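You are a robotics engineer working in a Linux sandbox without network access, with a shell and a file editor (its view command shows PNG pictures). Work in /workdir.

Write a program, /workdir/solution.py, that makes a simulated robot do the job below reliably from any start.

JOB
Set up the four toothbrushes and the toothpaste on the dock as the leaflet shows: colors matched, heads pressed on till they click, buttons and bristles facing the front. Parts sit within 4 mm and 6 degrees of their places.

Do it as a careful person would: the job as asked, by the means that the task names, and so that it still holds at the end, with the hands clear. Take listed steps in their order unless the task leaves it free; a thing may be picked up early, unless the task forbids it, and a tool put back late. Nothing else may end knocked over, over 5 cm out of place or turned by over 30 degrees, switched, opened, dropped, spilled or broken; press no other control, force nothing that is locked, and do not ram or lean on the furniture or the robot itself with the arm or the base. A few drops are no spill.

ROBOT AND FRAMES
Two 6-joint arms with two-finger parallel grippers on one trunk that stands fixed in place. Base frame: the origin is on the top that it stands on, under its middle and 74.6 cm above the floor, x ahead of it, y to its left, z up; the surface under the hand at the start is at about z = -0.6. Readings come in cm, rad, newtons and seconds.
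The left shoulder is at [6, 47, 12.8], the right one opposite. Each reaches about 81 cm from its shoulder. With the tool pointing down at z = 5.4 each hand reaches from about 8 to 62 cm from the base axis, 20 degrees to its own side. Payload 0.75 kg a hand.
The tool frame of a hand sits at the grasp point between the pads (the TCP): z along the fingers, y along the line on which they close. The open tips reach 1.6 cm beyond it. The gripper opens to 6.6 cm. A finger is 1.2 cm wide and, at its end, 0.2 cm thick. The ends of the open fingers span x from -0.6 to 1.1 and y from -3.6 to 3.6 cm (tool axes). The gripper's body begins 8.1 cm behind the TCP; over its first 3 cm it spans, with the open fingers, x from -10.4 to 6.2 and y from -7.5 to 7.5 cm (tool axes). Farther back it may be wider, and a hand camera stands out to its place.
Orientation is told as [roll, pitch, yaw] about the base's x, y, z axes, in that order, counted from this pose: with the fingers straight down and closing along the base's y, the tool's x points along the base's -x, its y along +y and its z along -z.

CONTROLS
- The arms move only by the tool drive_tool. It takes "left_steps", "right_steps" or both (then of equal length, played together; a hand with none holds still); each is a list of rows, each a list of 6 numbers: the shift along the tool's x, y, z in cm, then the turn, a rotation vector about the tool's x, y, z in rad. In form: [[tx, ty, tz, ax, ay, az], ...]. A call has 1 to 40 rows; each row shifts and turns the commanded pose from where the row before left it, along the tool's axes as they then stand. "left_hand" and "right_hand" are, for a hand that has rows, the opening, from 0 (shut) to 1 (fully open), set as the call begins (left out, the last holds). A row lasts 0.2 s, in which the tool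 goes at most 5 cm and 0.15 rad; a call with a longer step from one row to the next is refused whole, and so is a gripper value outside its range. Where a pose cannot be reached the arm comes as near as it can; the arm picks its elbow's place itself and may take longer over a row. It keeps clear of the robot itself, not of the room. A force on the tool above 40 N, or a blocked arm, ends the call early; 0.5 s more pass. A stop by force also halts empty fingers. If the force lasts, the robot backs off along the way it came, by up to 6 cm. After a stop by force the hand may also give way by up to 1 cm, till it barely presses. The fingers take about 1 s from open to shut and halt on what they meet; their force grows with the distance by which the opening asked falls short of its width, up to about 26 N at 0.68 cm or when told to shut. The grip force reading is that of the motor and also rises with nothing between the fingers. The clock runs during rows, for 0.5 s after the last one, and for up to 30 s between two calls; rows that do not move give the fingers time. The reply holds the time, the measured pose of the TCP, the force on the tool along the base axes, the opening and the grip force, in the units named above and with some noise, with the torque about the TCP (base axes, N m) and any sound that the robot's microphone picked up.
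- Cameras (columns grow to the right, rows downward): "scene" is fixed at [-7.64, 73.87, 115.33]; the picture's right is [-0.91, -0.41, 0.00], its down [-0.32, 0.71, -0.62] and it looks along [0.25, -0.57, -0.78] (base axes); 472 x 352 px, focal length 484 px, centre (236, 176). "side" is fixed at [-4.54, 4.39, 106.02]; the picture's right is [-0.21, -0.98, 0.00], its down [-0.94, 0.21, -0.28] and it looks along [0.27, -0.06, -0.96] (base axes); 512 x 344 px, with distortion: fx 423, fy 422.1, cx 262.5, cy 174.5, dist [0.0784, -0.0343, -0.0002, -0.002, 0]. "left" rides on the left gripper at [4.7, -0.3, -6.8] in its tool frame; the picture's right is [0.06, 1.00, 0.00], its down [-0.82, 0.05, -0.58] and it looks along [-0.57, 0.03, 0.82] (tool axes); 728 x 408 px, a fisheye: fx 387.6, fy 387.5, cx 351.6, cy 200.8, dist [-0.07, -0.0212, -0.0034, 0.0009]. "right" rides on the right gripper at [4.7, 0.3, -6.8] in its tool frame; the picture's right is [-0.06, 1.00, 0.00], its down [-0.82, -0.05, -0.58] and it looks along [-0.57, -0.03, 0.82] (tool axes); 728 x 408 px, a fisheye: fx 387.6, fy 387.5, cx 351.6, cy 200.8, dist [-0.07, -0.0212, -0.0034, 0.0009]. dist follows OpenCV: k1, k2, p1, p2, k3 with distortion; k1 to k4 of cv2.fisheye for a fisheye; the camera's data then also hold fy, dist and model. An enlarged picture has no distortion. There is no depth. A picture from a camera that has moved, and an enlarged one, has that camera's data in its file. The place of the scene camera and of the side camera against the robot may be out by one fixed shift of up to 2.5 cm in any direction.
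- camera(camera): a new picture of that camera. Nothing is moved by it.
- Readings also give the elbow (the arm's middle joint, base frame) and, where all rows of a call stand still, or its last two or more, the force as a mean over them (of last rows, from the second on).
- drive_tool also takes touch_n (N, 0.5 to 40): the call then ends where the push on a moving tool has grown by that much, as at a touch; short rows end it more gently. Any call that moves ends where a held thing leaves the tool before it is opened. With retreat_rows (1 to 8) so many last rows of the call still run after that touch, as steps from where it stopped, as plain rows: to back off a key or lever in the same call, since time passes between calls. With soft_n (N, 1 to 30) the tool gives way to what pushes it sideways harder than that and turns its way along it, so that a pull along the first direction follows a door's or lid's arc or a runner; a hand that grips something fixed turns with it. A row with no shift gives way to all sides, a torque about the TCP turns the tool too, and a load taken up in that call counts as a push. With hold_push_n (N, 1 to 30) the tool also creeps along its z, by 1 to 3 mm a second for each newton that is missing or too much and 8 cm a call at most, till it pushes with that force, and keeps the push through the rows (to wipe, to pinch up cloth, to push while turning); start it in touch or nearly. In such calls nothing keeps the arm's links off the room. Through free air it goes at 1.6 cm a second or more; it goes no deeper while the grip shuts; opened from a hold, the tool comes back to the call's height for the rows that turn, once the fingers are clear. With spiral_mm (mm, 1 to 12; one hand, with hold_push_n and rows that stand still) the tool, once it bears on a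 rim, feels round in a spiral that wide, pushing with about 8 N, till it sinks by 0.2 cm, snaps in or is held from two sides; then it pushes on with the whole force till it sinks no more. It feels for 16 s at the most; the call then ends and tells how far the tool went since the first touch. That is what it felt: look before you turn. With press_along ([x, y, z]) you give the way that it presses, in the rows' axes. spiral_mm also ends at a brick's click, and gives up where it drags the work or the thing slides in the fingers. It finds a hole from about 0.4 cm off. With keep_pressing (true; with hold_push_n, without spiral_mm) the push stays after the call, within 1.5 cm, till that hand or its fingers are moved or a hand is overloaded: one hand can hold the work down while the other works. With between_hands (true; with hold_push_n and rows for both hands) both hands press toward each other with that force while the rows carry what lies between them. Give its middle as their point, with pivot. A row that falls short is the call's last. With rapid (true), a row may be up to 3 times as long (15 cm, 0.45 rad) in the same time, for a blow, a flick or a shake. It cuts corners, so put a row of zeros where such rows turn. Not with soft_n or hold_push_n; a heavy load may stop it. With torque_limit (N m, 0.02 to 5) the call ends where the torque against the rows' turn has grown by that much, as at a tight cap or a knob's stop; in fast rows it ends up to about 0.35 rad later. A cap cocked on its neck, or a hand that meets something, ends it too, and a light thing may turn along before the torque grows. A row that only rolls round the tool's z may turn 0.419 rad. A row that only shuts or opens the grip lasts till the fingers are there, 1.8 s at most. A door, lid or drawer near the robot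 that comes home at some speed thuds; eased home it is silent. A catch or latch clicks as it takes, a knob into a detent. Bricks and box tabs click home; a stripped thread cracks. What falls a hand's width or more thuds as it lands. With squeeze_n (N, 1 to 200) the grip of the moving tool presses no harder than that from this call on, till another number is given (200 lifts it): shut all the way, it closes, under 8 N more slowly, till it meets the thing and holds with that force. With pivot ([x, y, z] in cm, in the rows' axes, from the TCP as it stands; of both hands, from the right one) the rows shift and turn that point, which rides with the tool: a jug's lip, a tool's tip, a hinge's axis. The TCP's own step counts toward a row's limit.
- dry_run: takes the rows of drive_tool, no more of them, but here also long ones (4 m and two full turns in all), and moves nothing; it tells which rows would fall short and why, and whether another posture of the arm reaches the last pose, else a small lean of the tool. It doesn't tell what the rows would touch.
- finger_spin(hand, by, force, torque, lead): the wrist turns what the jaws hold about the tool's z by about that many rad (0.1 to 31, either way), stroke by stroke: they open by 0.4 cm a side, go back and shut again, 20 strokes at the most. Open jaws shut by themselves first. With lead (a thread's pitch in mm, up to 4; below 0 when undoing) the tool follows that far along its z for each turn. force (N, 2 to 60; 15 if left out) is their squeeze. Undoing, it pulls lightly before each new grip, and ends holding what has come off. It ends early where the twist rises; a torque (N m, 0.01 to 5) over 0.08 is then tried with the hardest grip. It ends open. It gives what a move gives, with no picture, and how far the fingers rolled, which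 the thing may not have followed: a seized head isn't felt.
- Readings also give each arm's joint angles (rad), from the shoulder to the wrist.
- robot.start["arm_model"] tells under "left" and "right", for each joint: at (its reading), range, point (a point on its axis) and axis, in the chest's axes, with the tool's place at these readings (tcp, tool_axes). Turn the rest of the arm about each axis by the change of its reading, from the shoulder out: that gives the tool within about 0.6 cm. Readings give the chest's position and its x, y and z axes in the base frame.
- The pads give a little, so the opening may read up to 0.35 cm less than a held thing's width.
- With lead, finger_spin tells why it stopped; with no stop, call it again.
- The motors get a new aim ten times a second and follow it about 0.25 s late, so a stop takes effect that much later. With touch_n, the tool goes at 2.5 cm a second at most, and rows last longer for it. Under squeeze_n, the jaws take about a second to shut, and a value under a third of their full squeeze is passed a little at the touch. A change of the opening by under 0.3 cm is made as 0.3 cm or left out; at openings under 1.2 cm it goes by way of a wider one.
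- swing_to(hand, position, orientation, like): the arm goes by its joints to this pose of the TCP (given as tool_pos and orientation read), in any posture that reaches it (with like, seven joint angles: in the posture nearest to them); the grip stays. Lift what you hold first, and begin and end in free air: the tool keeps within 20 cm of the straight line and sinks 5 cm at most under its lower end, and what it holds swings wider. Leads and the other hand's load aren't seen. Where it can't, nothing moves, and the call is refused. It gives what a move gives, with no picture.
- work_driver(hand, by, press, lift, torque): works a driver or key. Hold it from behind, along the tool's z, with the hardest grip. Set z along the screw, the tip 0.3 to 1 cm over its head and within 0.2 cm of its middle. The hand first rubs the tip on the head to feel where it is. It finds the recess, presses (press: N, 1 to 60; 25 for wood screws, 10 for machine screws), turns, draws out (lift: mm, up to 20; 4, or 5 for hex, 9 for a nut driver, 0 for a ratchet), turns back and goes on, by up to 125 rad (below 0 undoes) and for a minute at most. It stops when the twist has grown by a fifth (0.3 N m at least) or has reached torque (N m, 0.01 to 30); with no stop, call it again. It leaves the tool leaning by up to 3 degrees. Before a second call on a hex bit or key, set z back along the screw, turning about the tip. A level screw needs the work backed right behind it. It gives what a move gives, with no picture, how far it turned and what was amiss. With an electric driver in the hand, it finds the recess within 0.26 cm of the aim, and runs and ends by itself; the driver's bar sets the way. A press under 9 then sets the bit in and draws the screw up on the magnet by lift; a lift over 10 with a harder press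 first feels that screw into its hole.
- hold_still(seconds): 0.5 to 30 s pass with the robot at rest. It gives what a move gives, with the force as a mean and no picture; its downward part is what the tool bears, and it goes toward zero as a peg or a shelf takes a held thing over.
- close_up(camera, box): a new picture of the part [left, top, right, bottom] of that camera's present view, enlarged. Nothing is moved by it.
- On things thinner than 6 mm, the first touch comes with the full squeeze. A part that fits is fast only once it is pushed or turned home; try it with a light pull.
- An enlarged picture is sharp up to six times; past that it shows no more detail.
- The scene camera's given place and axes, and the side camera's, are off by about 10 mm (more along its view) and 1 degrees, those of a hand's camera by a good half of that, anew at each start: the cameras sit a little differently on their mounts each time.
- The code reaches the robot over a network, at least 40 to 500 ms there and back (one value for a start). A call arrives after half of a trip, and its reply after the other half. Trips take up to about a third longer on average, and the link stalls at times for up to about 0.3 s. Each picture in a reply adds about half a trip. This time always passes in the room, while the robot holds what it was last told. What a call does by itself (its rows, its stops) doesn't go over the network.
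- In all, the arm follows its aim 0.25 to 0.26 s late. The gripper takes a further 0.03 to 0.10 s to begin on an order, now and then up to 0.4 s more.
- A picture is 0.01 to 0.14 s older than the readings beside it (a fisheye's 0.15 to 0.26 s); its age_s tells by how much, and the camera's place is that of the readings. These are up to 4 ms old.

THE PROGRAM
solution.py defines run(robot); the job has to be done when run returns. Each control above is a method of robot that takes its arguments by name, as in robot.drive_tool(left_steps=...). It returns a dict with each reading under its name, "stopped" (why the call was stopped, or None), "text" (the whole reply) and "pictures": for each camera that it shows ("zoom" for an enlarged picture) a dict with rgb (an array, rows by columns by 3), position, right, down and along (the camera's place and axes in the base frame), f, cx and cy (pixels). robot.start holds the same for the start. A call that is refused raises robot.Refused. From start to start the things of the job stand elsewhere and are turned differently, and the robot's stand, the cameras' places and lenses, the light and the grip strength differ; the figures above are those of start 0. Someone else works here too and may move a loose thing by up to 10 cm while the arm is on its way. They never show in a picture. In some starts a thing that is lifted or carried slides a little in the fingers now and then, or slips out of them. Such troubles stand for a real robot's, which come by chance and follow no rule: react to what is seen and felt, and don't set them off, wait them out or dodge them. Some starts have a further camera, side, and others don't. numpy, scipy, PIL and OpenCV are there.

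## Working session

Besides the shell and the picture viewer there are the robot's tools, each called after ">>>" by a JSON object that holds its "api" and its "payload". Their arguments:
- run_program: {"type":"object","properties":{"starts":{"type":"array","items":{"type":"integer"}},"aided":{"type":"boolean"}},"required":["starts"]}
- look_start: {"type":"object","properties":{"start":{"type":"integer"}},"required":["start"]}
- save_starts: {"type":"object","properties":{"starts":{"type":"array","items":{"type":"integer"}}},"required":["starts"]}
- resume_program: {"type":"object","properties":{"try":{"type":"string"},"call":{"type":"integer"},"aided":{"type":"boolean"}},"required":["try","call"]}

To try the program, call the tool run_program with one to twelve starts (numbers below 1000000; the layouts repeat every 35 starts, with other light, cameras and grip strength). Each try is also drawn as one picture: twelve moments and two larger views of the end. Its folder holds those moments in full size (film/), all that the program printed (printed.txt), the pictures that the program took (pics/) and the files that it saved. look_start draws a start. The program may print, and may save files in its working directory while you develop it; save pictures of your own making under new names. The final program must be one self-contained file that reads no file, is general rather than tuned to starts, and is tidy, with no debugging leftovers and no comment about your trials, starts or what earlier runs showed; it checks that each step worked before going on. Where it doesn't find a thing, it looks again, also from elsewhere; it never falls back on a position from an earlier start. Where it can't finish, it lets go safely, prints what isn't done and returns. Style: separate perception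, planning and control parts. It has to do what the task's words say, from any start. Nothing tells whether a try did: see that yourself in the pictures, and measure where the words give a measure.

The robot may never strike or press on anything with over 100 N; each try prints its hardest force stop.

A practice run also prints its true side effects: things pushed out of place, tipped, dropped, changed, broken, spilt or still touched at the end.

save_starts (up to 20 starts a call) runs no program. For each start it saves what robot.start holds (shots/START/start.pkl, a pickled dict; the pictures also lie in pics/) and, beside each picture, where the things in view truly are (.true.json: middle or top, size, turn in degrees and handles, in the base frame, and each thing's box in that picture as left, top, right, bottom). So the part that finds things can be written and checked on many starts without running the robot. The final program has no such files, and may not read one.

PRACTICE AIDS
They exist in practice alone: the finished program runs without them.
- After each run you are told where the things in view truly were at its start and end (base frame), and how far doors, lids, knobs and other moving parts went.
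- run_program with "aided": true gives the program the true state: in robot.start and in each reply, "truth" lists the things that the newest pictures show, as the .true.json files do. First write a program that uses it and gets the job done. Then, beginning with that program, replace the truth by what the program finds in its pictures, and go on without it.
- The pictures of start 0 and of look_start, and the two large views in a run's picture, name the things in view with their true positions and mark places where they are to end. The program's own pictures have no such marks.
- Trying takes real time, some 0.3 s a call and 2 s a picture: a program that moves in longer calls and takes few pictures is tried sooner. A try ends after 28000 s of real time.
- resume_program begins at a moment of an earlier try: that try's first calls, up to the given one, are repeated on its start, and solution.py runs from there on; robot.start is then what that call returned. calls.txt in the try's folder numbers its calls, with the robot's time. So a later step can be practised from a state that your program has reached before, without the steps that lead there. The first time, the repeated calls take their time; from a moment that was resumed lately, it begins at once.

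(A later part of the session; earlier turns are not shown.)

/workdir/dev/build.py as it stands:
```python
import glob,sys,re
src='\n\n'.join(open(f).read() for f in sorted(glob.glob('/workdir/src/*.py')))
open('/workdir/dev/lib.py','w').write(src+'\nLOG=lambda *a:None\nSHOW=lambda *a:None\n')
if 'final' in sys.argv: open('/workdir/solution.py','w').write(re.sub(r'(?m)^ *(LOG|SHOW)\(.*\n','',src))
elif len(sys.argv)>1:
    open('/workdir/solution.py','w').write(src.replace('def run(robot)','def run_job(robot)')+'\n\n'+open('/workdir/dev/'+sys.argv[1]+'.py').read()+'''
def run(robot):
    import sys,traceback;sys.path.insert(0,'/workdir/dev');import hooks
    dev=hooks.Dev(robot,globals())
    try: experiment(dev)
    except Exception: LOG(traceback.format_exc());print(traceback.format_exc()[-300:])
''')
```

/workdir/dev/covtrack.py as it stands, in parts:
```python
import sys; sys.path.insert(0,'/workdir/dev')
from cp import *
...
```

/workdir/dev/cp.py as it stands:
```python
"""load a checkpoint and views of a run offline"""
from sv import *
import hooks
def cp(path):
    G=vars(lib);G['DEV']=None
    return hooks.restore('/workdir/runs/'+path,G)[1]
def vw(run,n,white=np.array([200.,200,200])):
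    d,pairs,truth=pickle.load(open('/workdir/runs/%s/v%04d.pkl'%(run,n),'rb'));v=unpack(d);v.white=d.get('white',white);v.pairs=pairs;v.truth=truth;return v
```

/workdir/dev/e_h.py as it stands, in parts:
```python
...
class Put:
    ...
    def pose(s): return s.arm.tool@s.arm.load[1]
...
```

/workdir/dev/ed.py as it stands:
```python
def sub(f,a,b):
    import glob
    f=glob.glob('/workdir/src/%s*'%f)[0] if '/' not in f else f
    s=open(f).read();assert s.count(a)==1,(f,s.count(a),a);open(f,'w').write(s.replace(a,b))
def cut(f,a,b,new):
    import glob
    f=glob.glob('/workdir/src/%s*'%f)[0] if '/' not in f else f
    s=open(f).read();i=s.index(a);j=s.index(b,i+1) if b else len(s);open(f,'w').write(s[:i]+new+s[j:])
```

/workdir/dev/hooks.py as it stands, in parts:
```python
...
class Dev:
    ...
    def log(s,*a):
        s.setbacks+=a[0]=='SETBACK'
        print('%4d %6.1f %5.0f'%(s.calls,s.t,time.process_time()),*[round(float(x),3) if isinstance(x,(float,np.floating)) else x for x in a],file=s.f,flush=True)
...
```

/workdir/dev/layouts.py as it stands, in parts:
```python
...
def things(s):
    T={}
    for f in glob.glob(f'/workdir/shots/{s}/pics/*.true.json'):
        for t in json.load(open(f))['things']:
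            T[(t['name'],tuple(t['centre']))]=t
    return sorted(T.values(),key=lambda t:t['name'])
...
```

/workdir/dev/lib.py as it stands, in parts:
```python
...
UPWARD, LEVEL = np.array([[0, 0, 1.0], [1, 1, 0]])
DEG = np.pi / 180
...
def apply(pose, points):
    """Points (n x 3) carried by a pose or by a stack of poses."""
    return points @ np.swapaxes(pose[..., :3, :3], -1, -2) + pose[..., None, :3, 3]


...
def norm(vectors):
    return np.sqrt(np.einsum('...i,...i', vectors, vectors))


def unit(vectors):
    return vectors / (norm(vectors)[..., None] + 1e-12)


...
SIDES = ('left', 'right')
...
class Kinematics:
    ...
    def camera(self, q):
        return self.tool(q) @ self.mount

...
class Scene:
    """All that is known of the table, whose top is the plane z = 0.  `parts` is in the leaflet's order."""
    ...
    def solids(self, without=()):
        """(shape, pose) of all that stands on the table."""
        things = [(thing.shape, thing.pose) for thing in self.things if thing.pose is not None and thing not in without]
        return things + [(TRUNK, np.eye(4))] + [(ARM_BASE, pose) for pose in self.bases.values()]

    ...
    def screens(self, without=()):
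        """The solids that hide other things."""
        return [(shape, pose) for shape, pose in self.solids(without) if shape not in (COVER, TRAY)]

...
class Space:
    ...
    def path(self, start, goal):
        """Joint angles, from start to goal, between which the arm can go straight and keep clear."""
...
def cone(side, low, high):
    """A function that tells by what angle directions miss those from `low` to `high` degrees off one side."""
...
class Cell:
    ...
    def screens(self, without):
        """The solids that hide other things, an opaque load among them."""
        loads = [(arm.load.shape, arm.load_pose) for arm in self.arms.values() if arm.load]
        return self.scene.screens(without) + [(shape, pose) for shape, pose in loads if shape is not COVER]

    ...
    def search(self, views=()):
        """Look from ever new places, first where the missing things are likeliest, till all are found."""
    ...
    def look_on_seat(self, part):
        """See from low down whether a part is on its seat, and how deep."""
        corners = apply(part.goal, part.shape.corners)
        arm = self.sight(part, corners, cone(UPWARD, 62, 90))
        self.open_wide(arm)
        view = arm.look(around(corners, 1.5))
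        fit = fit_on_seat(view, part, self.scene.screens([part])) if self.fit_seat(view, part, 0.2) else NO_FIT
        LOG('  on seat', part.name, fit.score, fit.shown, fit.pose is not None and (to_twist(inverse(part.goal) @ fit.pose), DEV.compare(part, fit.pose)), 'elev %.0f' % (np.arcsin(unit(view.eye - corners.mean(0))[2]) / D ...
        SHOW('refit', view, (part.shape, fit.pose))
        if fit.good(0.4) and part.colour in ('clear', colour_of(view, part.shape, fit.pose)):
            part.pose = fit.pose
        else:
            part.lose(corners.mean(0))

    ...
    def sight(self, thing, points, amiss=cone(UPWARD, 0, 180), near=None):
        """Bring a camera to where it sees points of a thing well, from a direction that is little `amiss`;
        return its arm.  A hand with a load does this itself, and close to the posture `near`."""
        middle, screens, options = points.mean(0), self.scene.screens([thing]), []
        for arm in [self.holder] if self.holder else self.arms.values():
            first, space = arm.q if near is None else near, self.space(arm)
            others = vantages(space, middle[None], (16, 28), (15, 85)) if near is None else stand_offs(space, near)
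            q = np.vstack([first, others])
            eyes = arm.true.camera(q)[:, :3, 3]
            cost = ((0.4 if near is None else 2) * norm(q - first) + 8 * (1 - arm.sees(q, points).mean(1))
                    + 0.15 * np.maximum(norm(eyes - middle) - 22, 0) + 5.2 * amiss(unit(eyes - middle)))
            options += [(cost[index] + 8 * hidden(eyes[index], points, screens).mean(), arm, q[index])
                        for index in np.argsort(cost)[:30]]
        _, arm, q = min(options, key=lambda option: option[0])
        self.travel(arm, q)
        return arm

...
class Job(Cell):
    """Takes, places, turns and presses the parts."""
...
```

View /workdir/view/a.png

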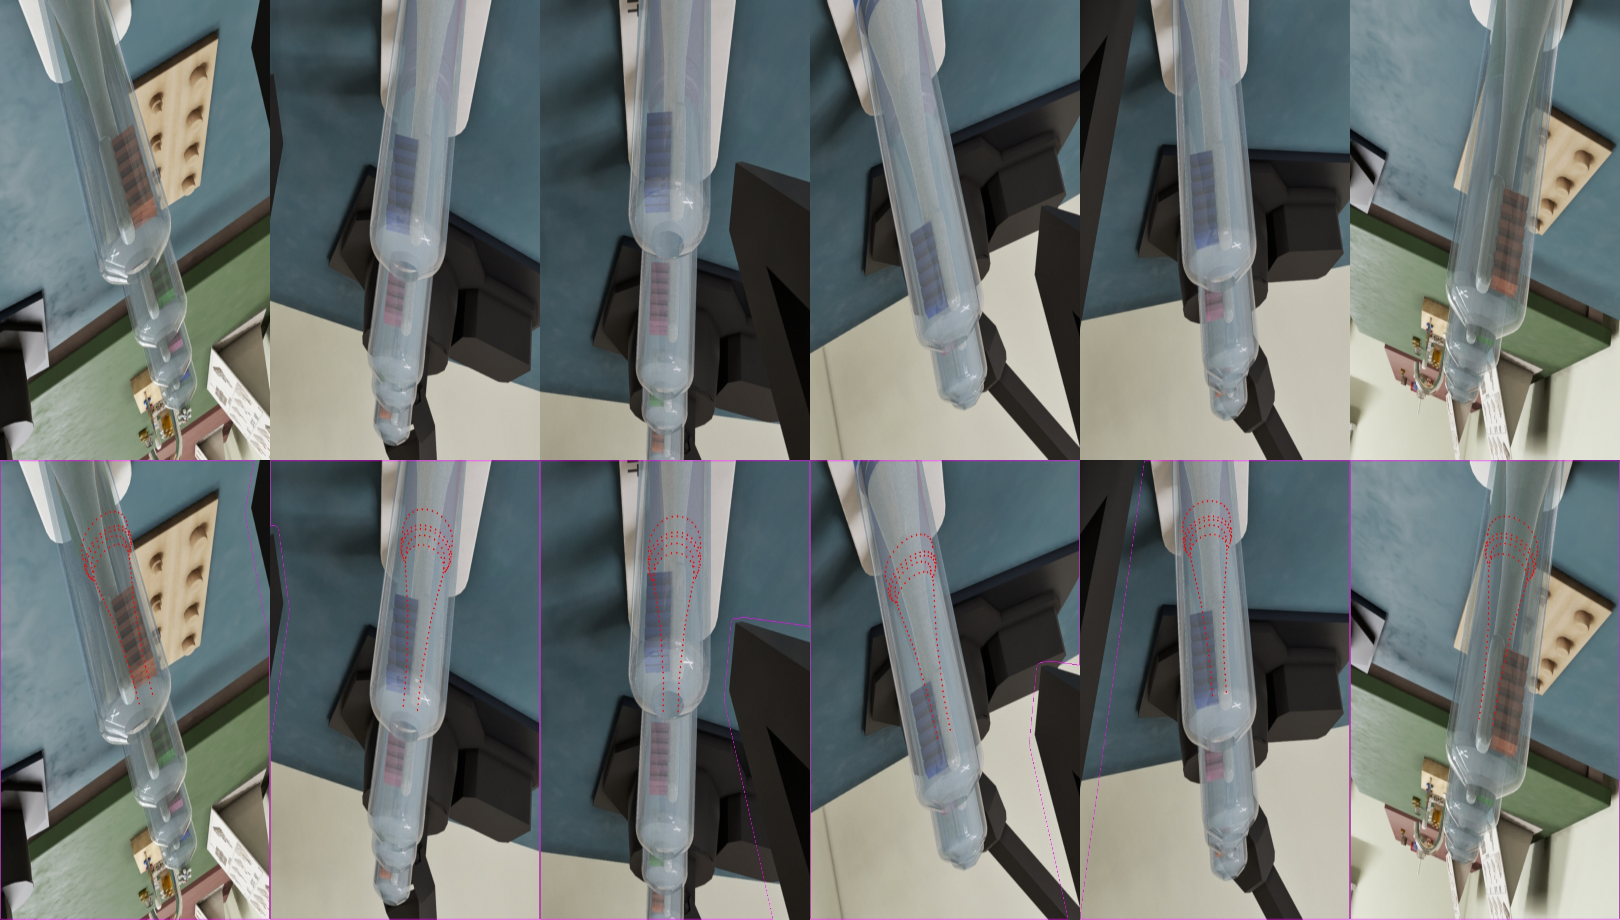

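```bash
cd /workdir/dev && cat > /tmp/t1.py <<'E'
import sys; sys.path.insert(0,'/workdir/dev')
from cp import *
import glob,re
tiles=[]
for d in sorted(glob.glob('/workdir/runs/05*_start*/log.txt')):
    run=d.split('/')[-2];L=open(d).read().splitlines()
    if run=='053_start113': continue
    for a,b in zip(L,L[1:]):
        if 'on seat clear cover 0.0 0.0' in b:
            n=int(a.split()[0]);print(run,a[:130])
            f=glob.glob('/workdir/runs/%s/v%04d_hold*.jpg'%(run,n))
            if f:
                t=cv2.resize(cv2.imread(f[0])[...,::-1],(200,320));cv2.putText(t,'%s %d'%(run[:3]+run[9:],n),(2,12),0,.45,(255,255,0));tiles.append(t)
tiles=tiles[-24:]
while len(tiles)%8: tiles.append(0*tiles[0])
cv2.imwrite('/workdir/view/a.png',np.vstack([np.hstack(tiles[i:i+8]) for i in range(0,len(tiles),8)])[...,::-1])
E
python3 /tmp/t1.py
```

```text
050_start129  634  932.8    73   seat 0.538 1.0 [ 0.074 -0.011 -0.081] tilt 0.6 eye [-18.072   3.891  11.427]
052_start120 1249 2252.4   152   seat 0.435 1.0 [ 0.204 -0.123 -0.376] tilt 1.5 eye [-8.069 15.448 12.868]
052_start123 1188 2068.8   130   seat 0.297 0.487 [ 0.088  0.404 -0.096] tilt 0.9 eye [-18.373  -0.229   9.584]
052_start123 1366 2372.4   150   seat 0.482 0.412 [-0.107  0.065  0.093] tilt 0.3 eye [-21.202  -2.095  12.83 ]
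052_start123 1402 2429.5   153   seat 0.317 0.484 [-0.212  0.271 -0.241] tilt 0.5 eye [-20.285  -0.052  11.094]
052_start123 1406 2438.9   153   seat 0.291 0.544 [0.066 0.005 0.019] tilt 0.2 eye [-21.842  -0.522  13.633]
052_start124 1275 2147.1   175   seat 0.296 0.575 [ 0.071 -0.021  0.038] tilt 0.2 eye [  0.959 -20.191  13.723]
052_start124 1279 2153.2   176   seat 0.309 0.425 [ 0.062  0.1   -0.066] tilt 0.4 eye [  0.074 -18.193  13.747]
052_start124 1369 2264.4   202   seat 0.326 0.483 [-0.086 -0.019 -0.041] tilt 0.4 eye [ 0.749 16.404 11.894]
052_start124 1597 2686.9   247   seat 0.37 0.437 [ 0.017 -0.126  0.025] tilt 0.7 eye [ -0.442 -18.934  11.563]
052_start124 1616 2732.4   248   seat 0.385 0.381 [-0.035  0.053  0.038] tilt 0.3 eye [ -0.81  -18.491  12.2  ]
052_start129 1091 1770.3   121   seat 0.352 0.489 [ 0.034 -0.011  0.031] tilt 0.7 eye [ 1.783 18.769 13.086]
052_start129 1095 1778.1   121   seat 0.422 0.503 [0.067 0.084 0.112] tilt 0.4 eye [ 1.82  21.222 12.715]
052_start129 1123 1856.6   147   seat 0.458 0.5 [0.049 0.133 0.137] tilt 0.4 eye [ 1.956 20.327 10.241]
052_start129 1193 2012.2   172   seat 0.288 0.469 [ 0.07  -0.135  0.073] tilt 1.1 eye [ -2.253 -19.77   11.781]
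052_start19 1193 1923.8   133   seat 0.238 0.471 [-0.032 -0.066 -0.081] tilt 1.8 eye [ -0.042 -19.277  15.204]
052_start19 1409 2281.2   162   seat 0.121 1.0 [-0.068 -0.161  0.118] tilt 1.3 eye [-17.294   0.086   4.595]
052_start48 1069 1900.0   173   seat 0.239 0.463 [-0.017  0.075 -0.018] tilt 0.6 eye [-15.138  13.641  14.401]
052_start48 1073 1910.7   174   seat 0.323 0.423 [-0.107 -0.399  0.22 ] tilt 2.2 eye [-13.2    10.71   15.699]
052_start48 1468 2601.2   241   seat 0.534 1.0 [ 0.103  0.076 -0.332] tilt 2.3 eye [ 8.9   12.407 10.417]
053_start124 1317 2190.9   176   seat 0.411 0.373 [-0.043  0.201  0.147] tilt 0.9 eye [-0.782 16.88  11.716]
053_start19  812 1377.7   109   seat 0.46 0.495 [-0.015  0.092  0.211] tilt 0.7 eye [ 1.069 19.821 11.197]
```

View /workdir/view/a.png

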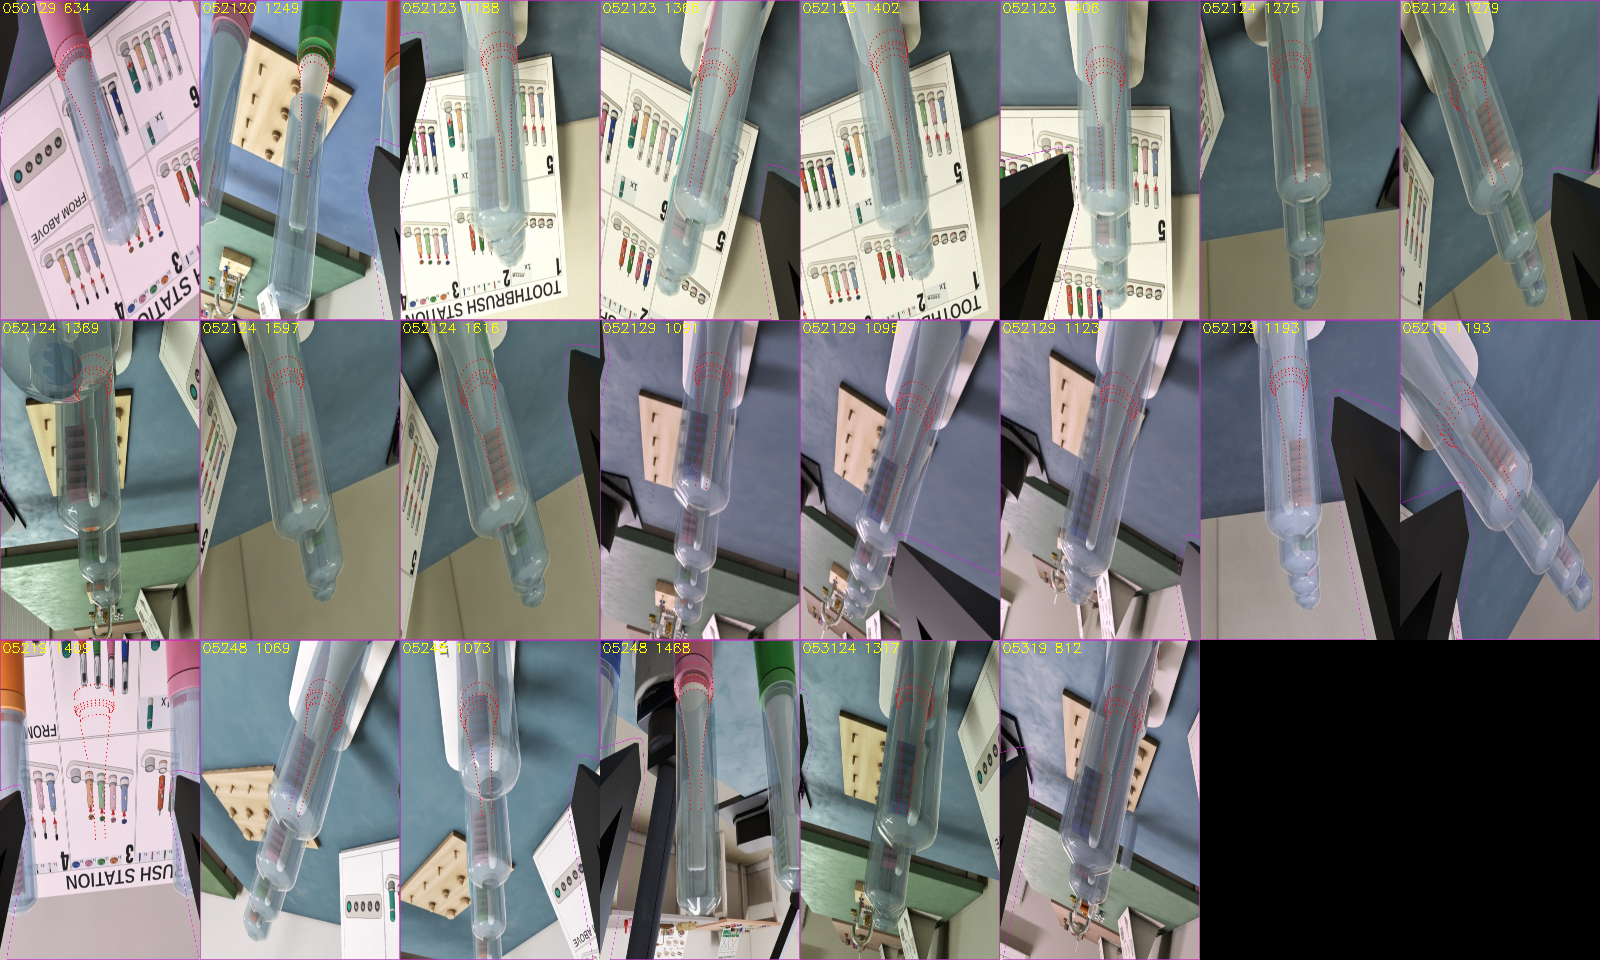

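```bash
cd /workdir && grep -n -A22 "^def cone" src/50_paths.py; grep -n -A4 "^def around" src/00_geometry.py
```

```text
93:def cone(side, low, high):
94-    """A function that tells by what angle directions miss those from `low` to `high` degrees off one side."""
95-    def amiss(ways):
96-        off = np.arccos(np.clip(ways @ unit(side), -1, 1))
97-        return np.abs(off - np.clip(off, low * DEG, high * DEG))
98-
99-    return amiss
100-
101-
102-def front_zone(part, tried):
103-    """A function like `cone` for the directions that show well how a part is turned, but for those `tried`."""
104-    def amiss(ways):
105-        off = off_front(part.shape, part.pose, ways)
106-        return np.maximum(off + 15 * DEG, 0) + 0.35 * ((off > -2 * DEG) + sum(ways @ way > 0.99 for way in tried))
107-
108-    return amiss
109-
110-
111-def vantages(space, targets, distances, elevations):
112-    """Random postures with room round the arm, from which its camera looks roughly at one of the targets."""
113-    found, count = np.zeros((0, 6)), 1500
114-    for stretch in (1, 1, 1.2, 1.5):
115-        camera = (shift(RANDOM.choice(targets, count)) @ turn(2, RANDOM.uniform(-np.pi, np.pi, count))
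122:def around(points, margin):
123-    """The points, each moved by the margin in all six directions."""
124-    return (points[:, None] + margin * np.vstack([np.eye(3), -np.eye(3)])).reshape(-1, 3)
125-
126-
```

```bash
cd /workdir && PYTHONPATH=dev python3 - <<'E'
from ed import sub,cut
sub('80','''        """See from low down whether a part is on its seat, and how deep."""
        corners = apply(part.goal, part.shape.corners)
        arm = self.sight(part, corners, cone(UPWARD, 62, 90))
''','''        """See from low down, and past its neighbours, whether a part is on its seat and how deep."""
        corners = apply(part.goal, part.shape.corners)
        low, across = cone(UPWARD, 62, 90), cone(self.scene.dock.pose[:3, 0], 45, 135)
        arm = self.sight(part, corners, lambda ways: low(ways) + across(unit(ways * LEVEL)))
''')
sub('80','''        middle, screens, options = points.mean(0), self.scene.screens([thing]), []
''','''        middle, screens, options = points.mean(0), self.scene.solids([thing, self.scene.tray]), []
''')
E
python3 dev/build.py; tail -12 dev/mock.py
cat > /tmp/t4.py <<'E'
import sys; sys.path.insert(0,'/workdir/dev')
from cp import *
import glob,re
seen=set()
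for d in sorted(glob.glob('/workdir/runs/0[345]*_start*/log.txt'))[::-1]:
    run=d.split('/')[-2];lay=int(run.split('start')[1])%35
    m=re.search(r'(\d+) .*CHECKPOINT setup',open(d).read())
    if lay in seen or not m: continue
    try: old=cp('%s/cp%04d.pkl'%(run,int(m[1])))
    except Exception as e: continue
    seen.add(lay)
    j=lib.Job.__new__(lib.Job);j.arms=old.arms;j.scene=lib.Scene({s:np.zeros(3) for s in SIDES});j.scene.bases=old.scene.bases
    for a,b in zip(j.scene.things[:3],old.scene.things): a.pose=b.pose
    for p in j.scene.parts: p.pose=p.goal;p.done=True
    out=[]
    class Done(Exception): pass
    for p in j.scene.steps[3]*2:
        def travel(arm,q):
            w=unit(arm.true.camera(q)[:3,3]-p.middle)@j.scene.dock.pose[:3,:3]
            out.append('%2.0f/%2.0f/%2.0f'%(np.arccos(abs(unit(w[:2])[0]))/DEG,np.arcsin(w[2])/DEG,norm(arm.true.camera(q)[:3,3]-p.middle)));raise Done
        j.travel=travel
        try: j.look_on_seat(p)
        except Done: pass
    print(lay,*out,flush=True)
E
timeout 550 python3 /tmp/t4.py
```

```text
    def evidence(view,shape,colour,pose):
        first=(shape,colour) not in spin;spin[shape,colour]=1
        return np.eye(36)[lib.RANDOM.integers(36) if first else 0]
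    lib.front_evidence=evidence;lib.fine_turn=lambda *a:0.0
    t=time.process_time()
    try: j.do_all()
    except Stuck as e: print('STUCK',e)
    j.withdraw();j.report()
    print(run,'sim %.0f cpu %.0f'%(r.t,time.process_time()-t),{k:count[k] for k in('PICK','TWIST','SETBACK')},dict(worst),[p.name for p in j.scene.parts if not p.done])
    return j
if __name__=='__main__':
    for run in sorted(glob.glob('/workdir/runs/%s'%sys.argv[1])): play(run[14:],int(sys.argv[2]) if len(sys.argv)>2 else 0)
19 90/27/21 83/27/19 80/27/17 90/28/17 87/15/18 81/28/18 81/26/16 82/28/17
15 85/25/21 86/16/20 82/20/19 81/18/16 84/17/21 78/29/22 86/28/17 80/26/19
8 86/26/18 79/27/19 78/29/17 82/25/21 86/24/16 86/22/21 81/27/19 87/22/19
13 88/28/20 79/27/19 80/25/21 87/26/20 82/28/22 85/23/22 88/25/18 82/25/19
24 82/25/17 79/27/19 89/22/22 89/21/17 79/27/18 82/22/16 84/22/17 80/24/19
18 81/20/21 83/21/22 82/15/22 82/17/21 85/19/21 83/20/20 87/15/22 79/23/21
23 78/26/18 78/27/19 86/26/19 87/28/16 82/19/21 80/27/18 78/29/17 85/19/20
6 81/28/17 85/25/16 86/23/21 84/26/19 90/29/19 88/21/19 80/24/17 87/23/17
32 82/29/18 77/27/16 80/20/17 81/20/19 85/22/16 80/19/20 86/27/16 86/22/17
22 81/29/16 87/25/17 82/26/20 86/25/17 80/29/22 79/22/19 84/28/19 83/23/22
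9 89/27/22 84/24/18 79/24/19 79/29/21 82/25/19 80/25/22 79/22/17 85/19/16
30 80/24/19 88/28/19 90/26/17 84/26/19 86/25/21 90/25/21 83/26/22 80/24/22
25 81/22/22 81/24/22 78/26/20 89/26/22 80/28/21 83/26/20 89/17/20 89/23/21
34 80/24/17 80/28/17 79/27/18 89/28/20 80/23/16 83/22/17 80/19/18 88/25/21
27 81/29/20 78/28/20 87/20/17 81/30/21 82/25/19 90/19/22 80/17/18 84/27/21
12 78/24/20 88/28/17 88/20/21 82/23/18 89/20/21 81/16/22 85/26/16 81/16/20Traceback (most recent call last):
  File "/tmp/t4.py", line 22, in <module>
    try: j.look_on_seat(p)
         ~~~~~~~~~~~~~~^^^
  File "/workdir/dev/lib.py", line 1891, in look_on_seat
    arm = self.sight(part, corners, lambda ways: low(ways) + across(unit(ways * LEVEL)))
  File "/workdir/dev/lib.py", line 2006, in sight
    first, space = arm.q if near is None else near, self.space(arm)
                                                    ~~~~~~~~~~^^^^^
  File "/workdir/dev/lib.py", line 1763, in space
    solids = self.scene.solids(without) + [(PARKED_ARM, self.scene.bases[arm.other.side]), self.scene.backdrop()]
                                                                         ^^^^^^^^^
AttributeError: 'Arm' object has no attribute 'other'
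```

```bash
cd /workdir && timeout 300 python3 dev/mock.py '053_start113' 2>&1 | tail -3; python3 dev/build.py final && python3 dev/lint.py && cp solution.py dev/solution_054.py && rm -rf /tmp/src_054 && cp -r src /tmp/src_054
```

```text
orange: button -0 deg, bristles -0 deg, clicked
All parts are in their places.
053_start113 sim 956 cpu 29 {'PICK': 18, 'TWIST': 6, 'SETBACK': 0} {'handle': 1.5, 'ring': 1.1, 'head': 3.0, 'cover': 3.7, 'toothpaste': 0.6} []
unused top ['run']
unused attrs set()
unused methods []
long funcs [('path', 31)]
2442 lines; longest 120 over 120: 0
[]
```

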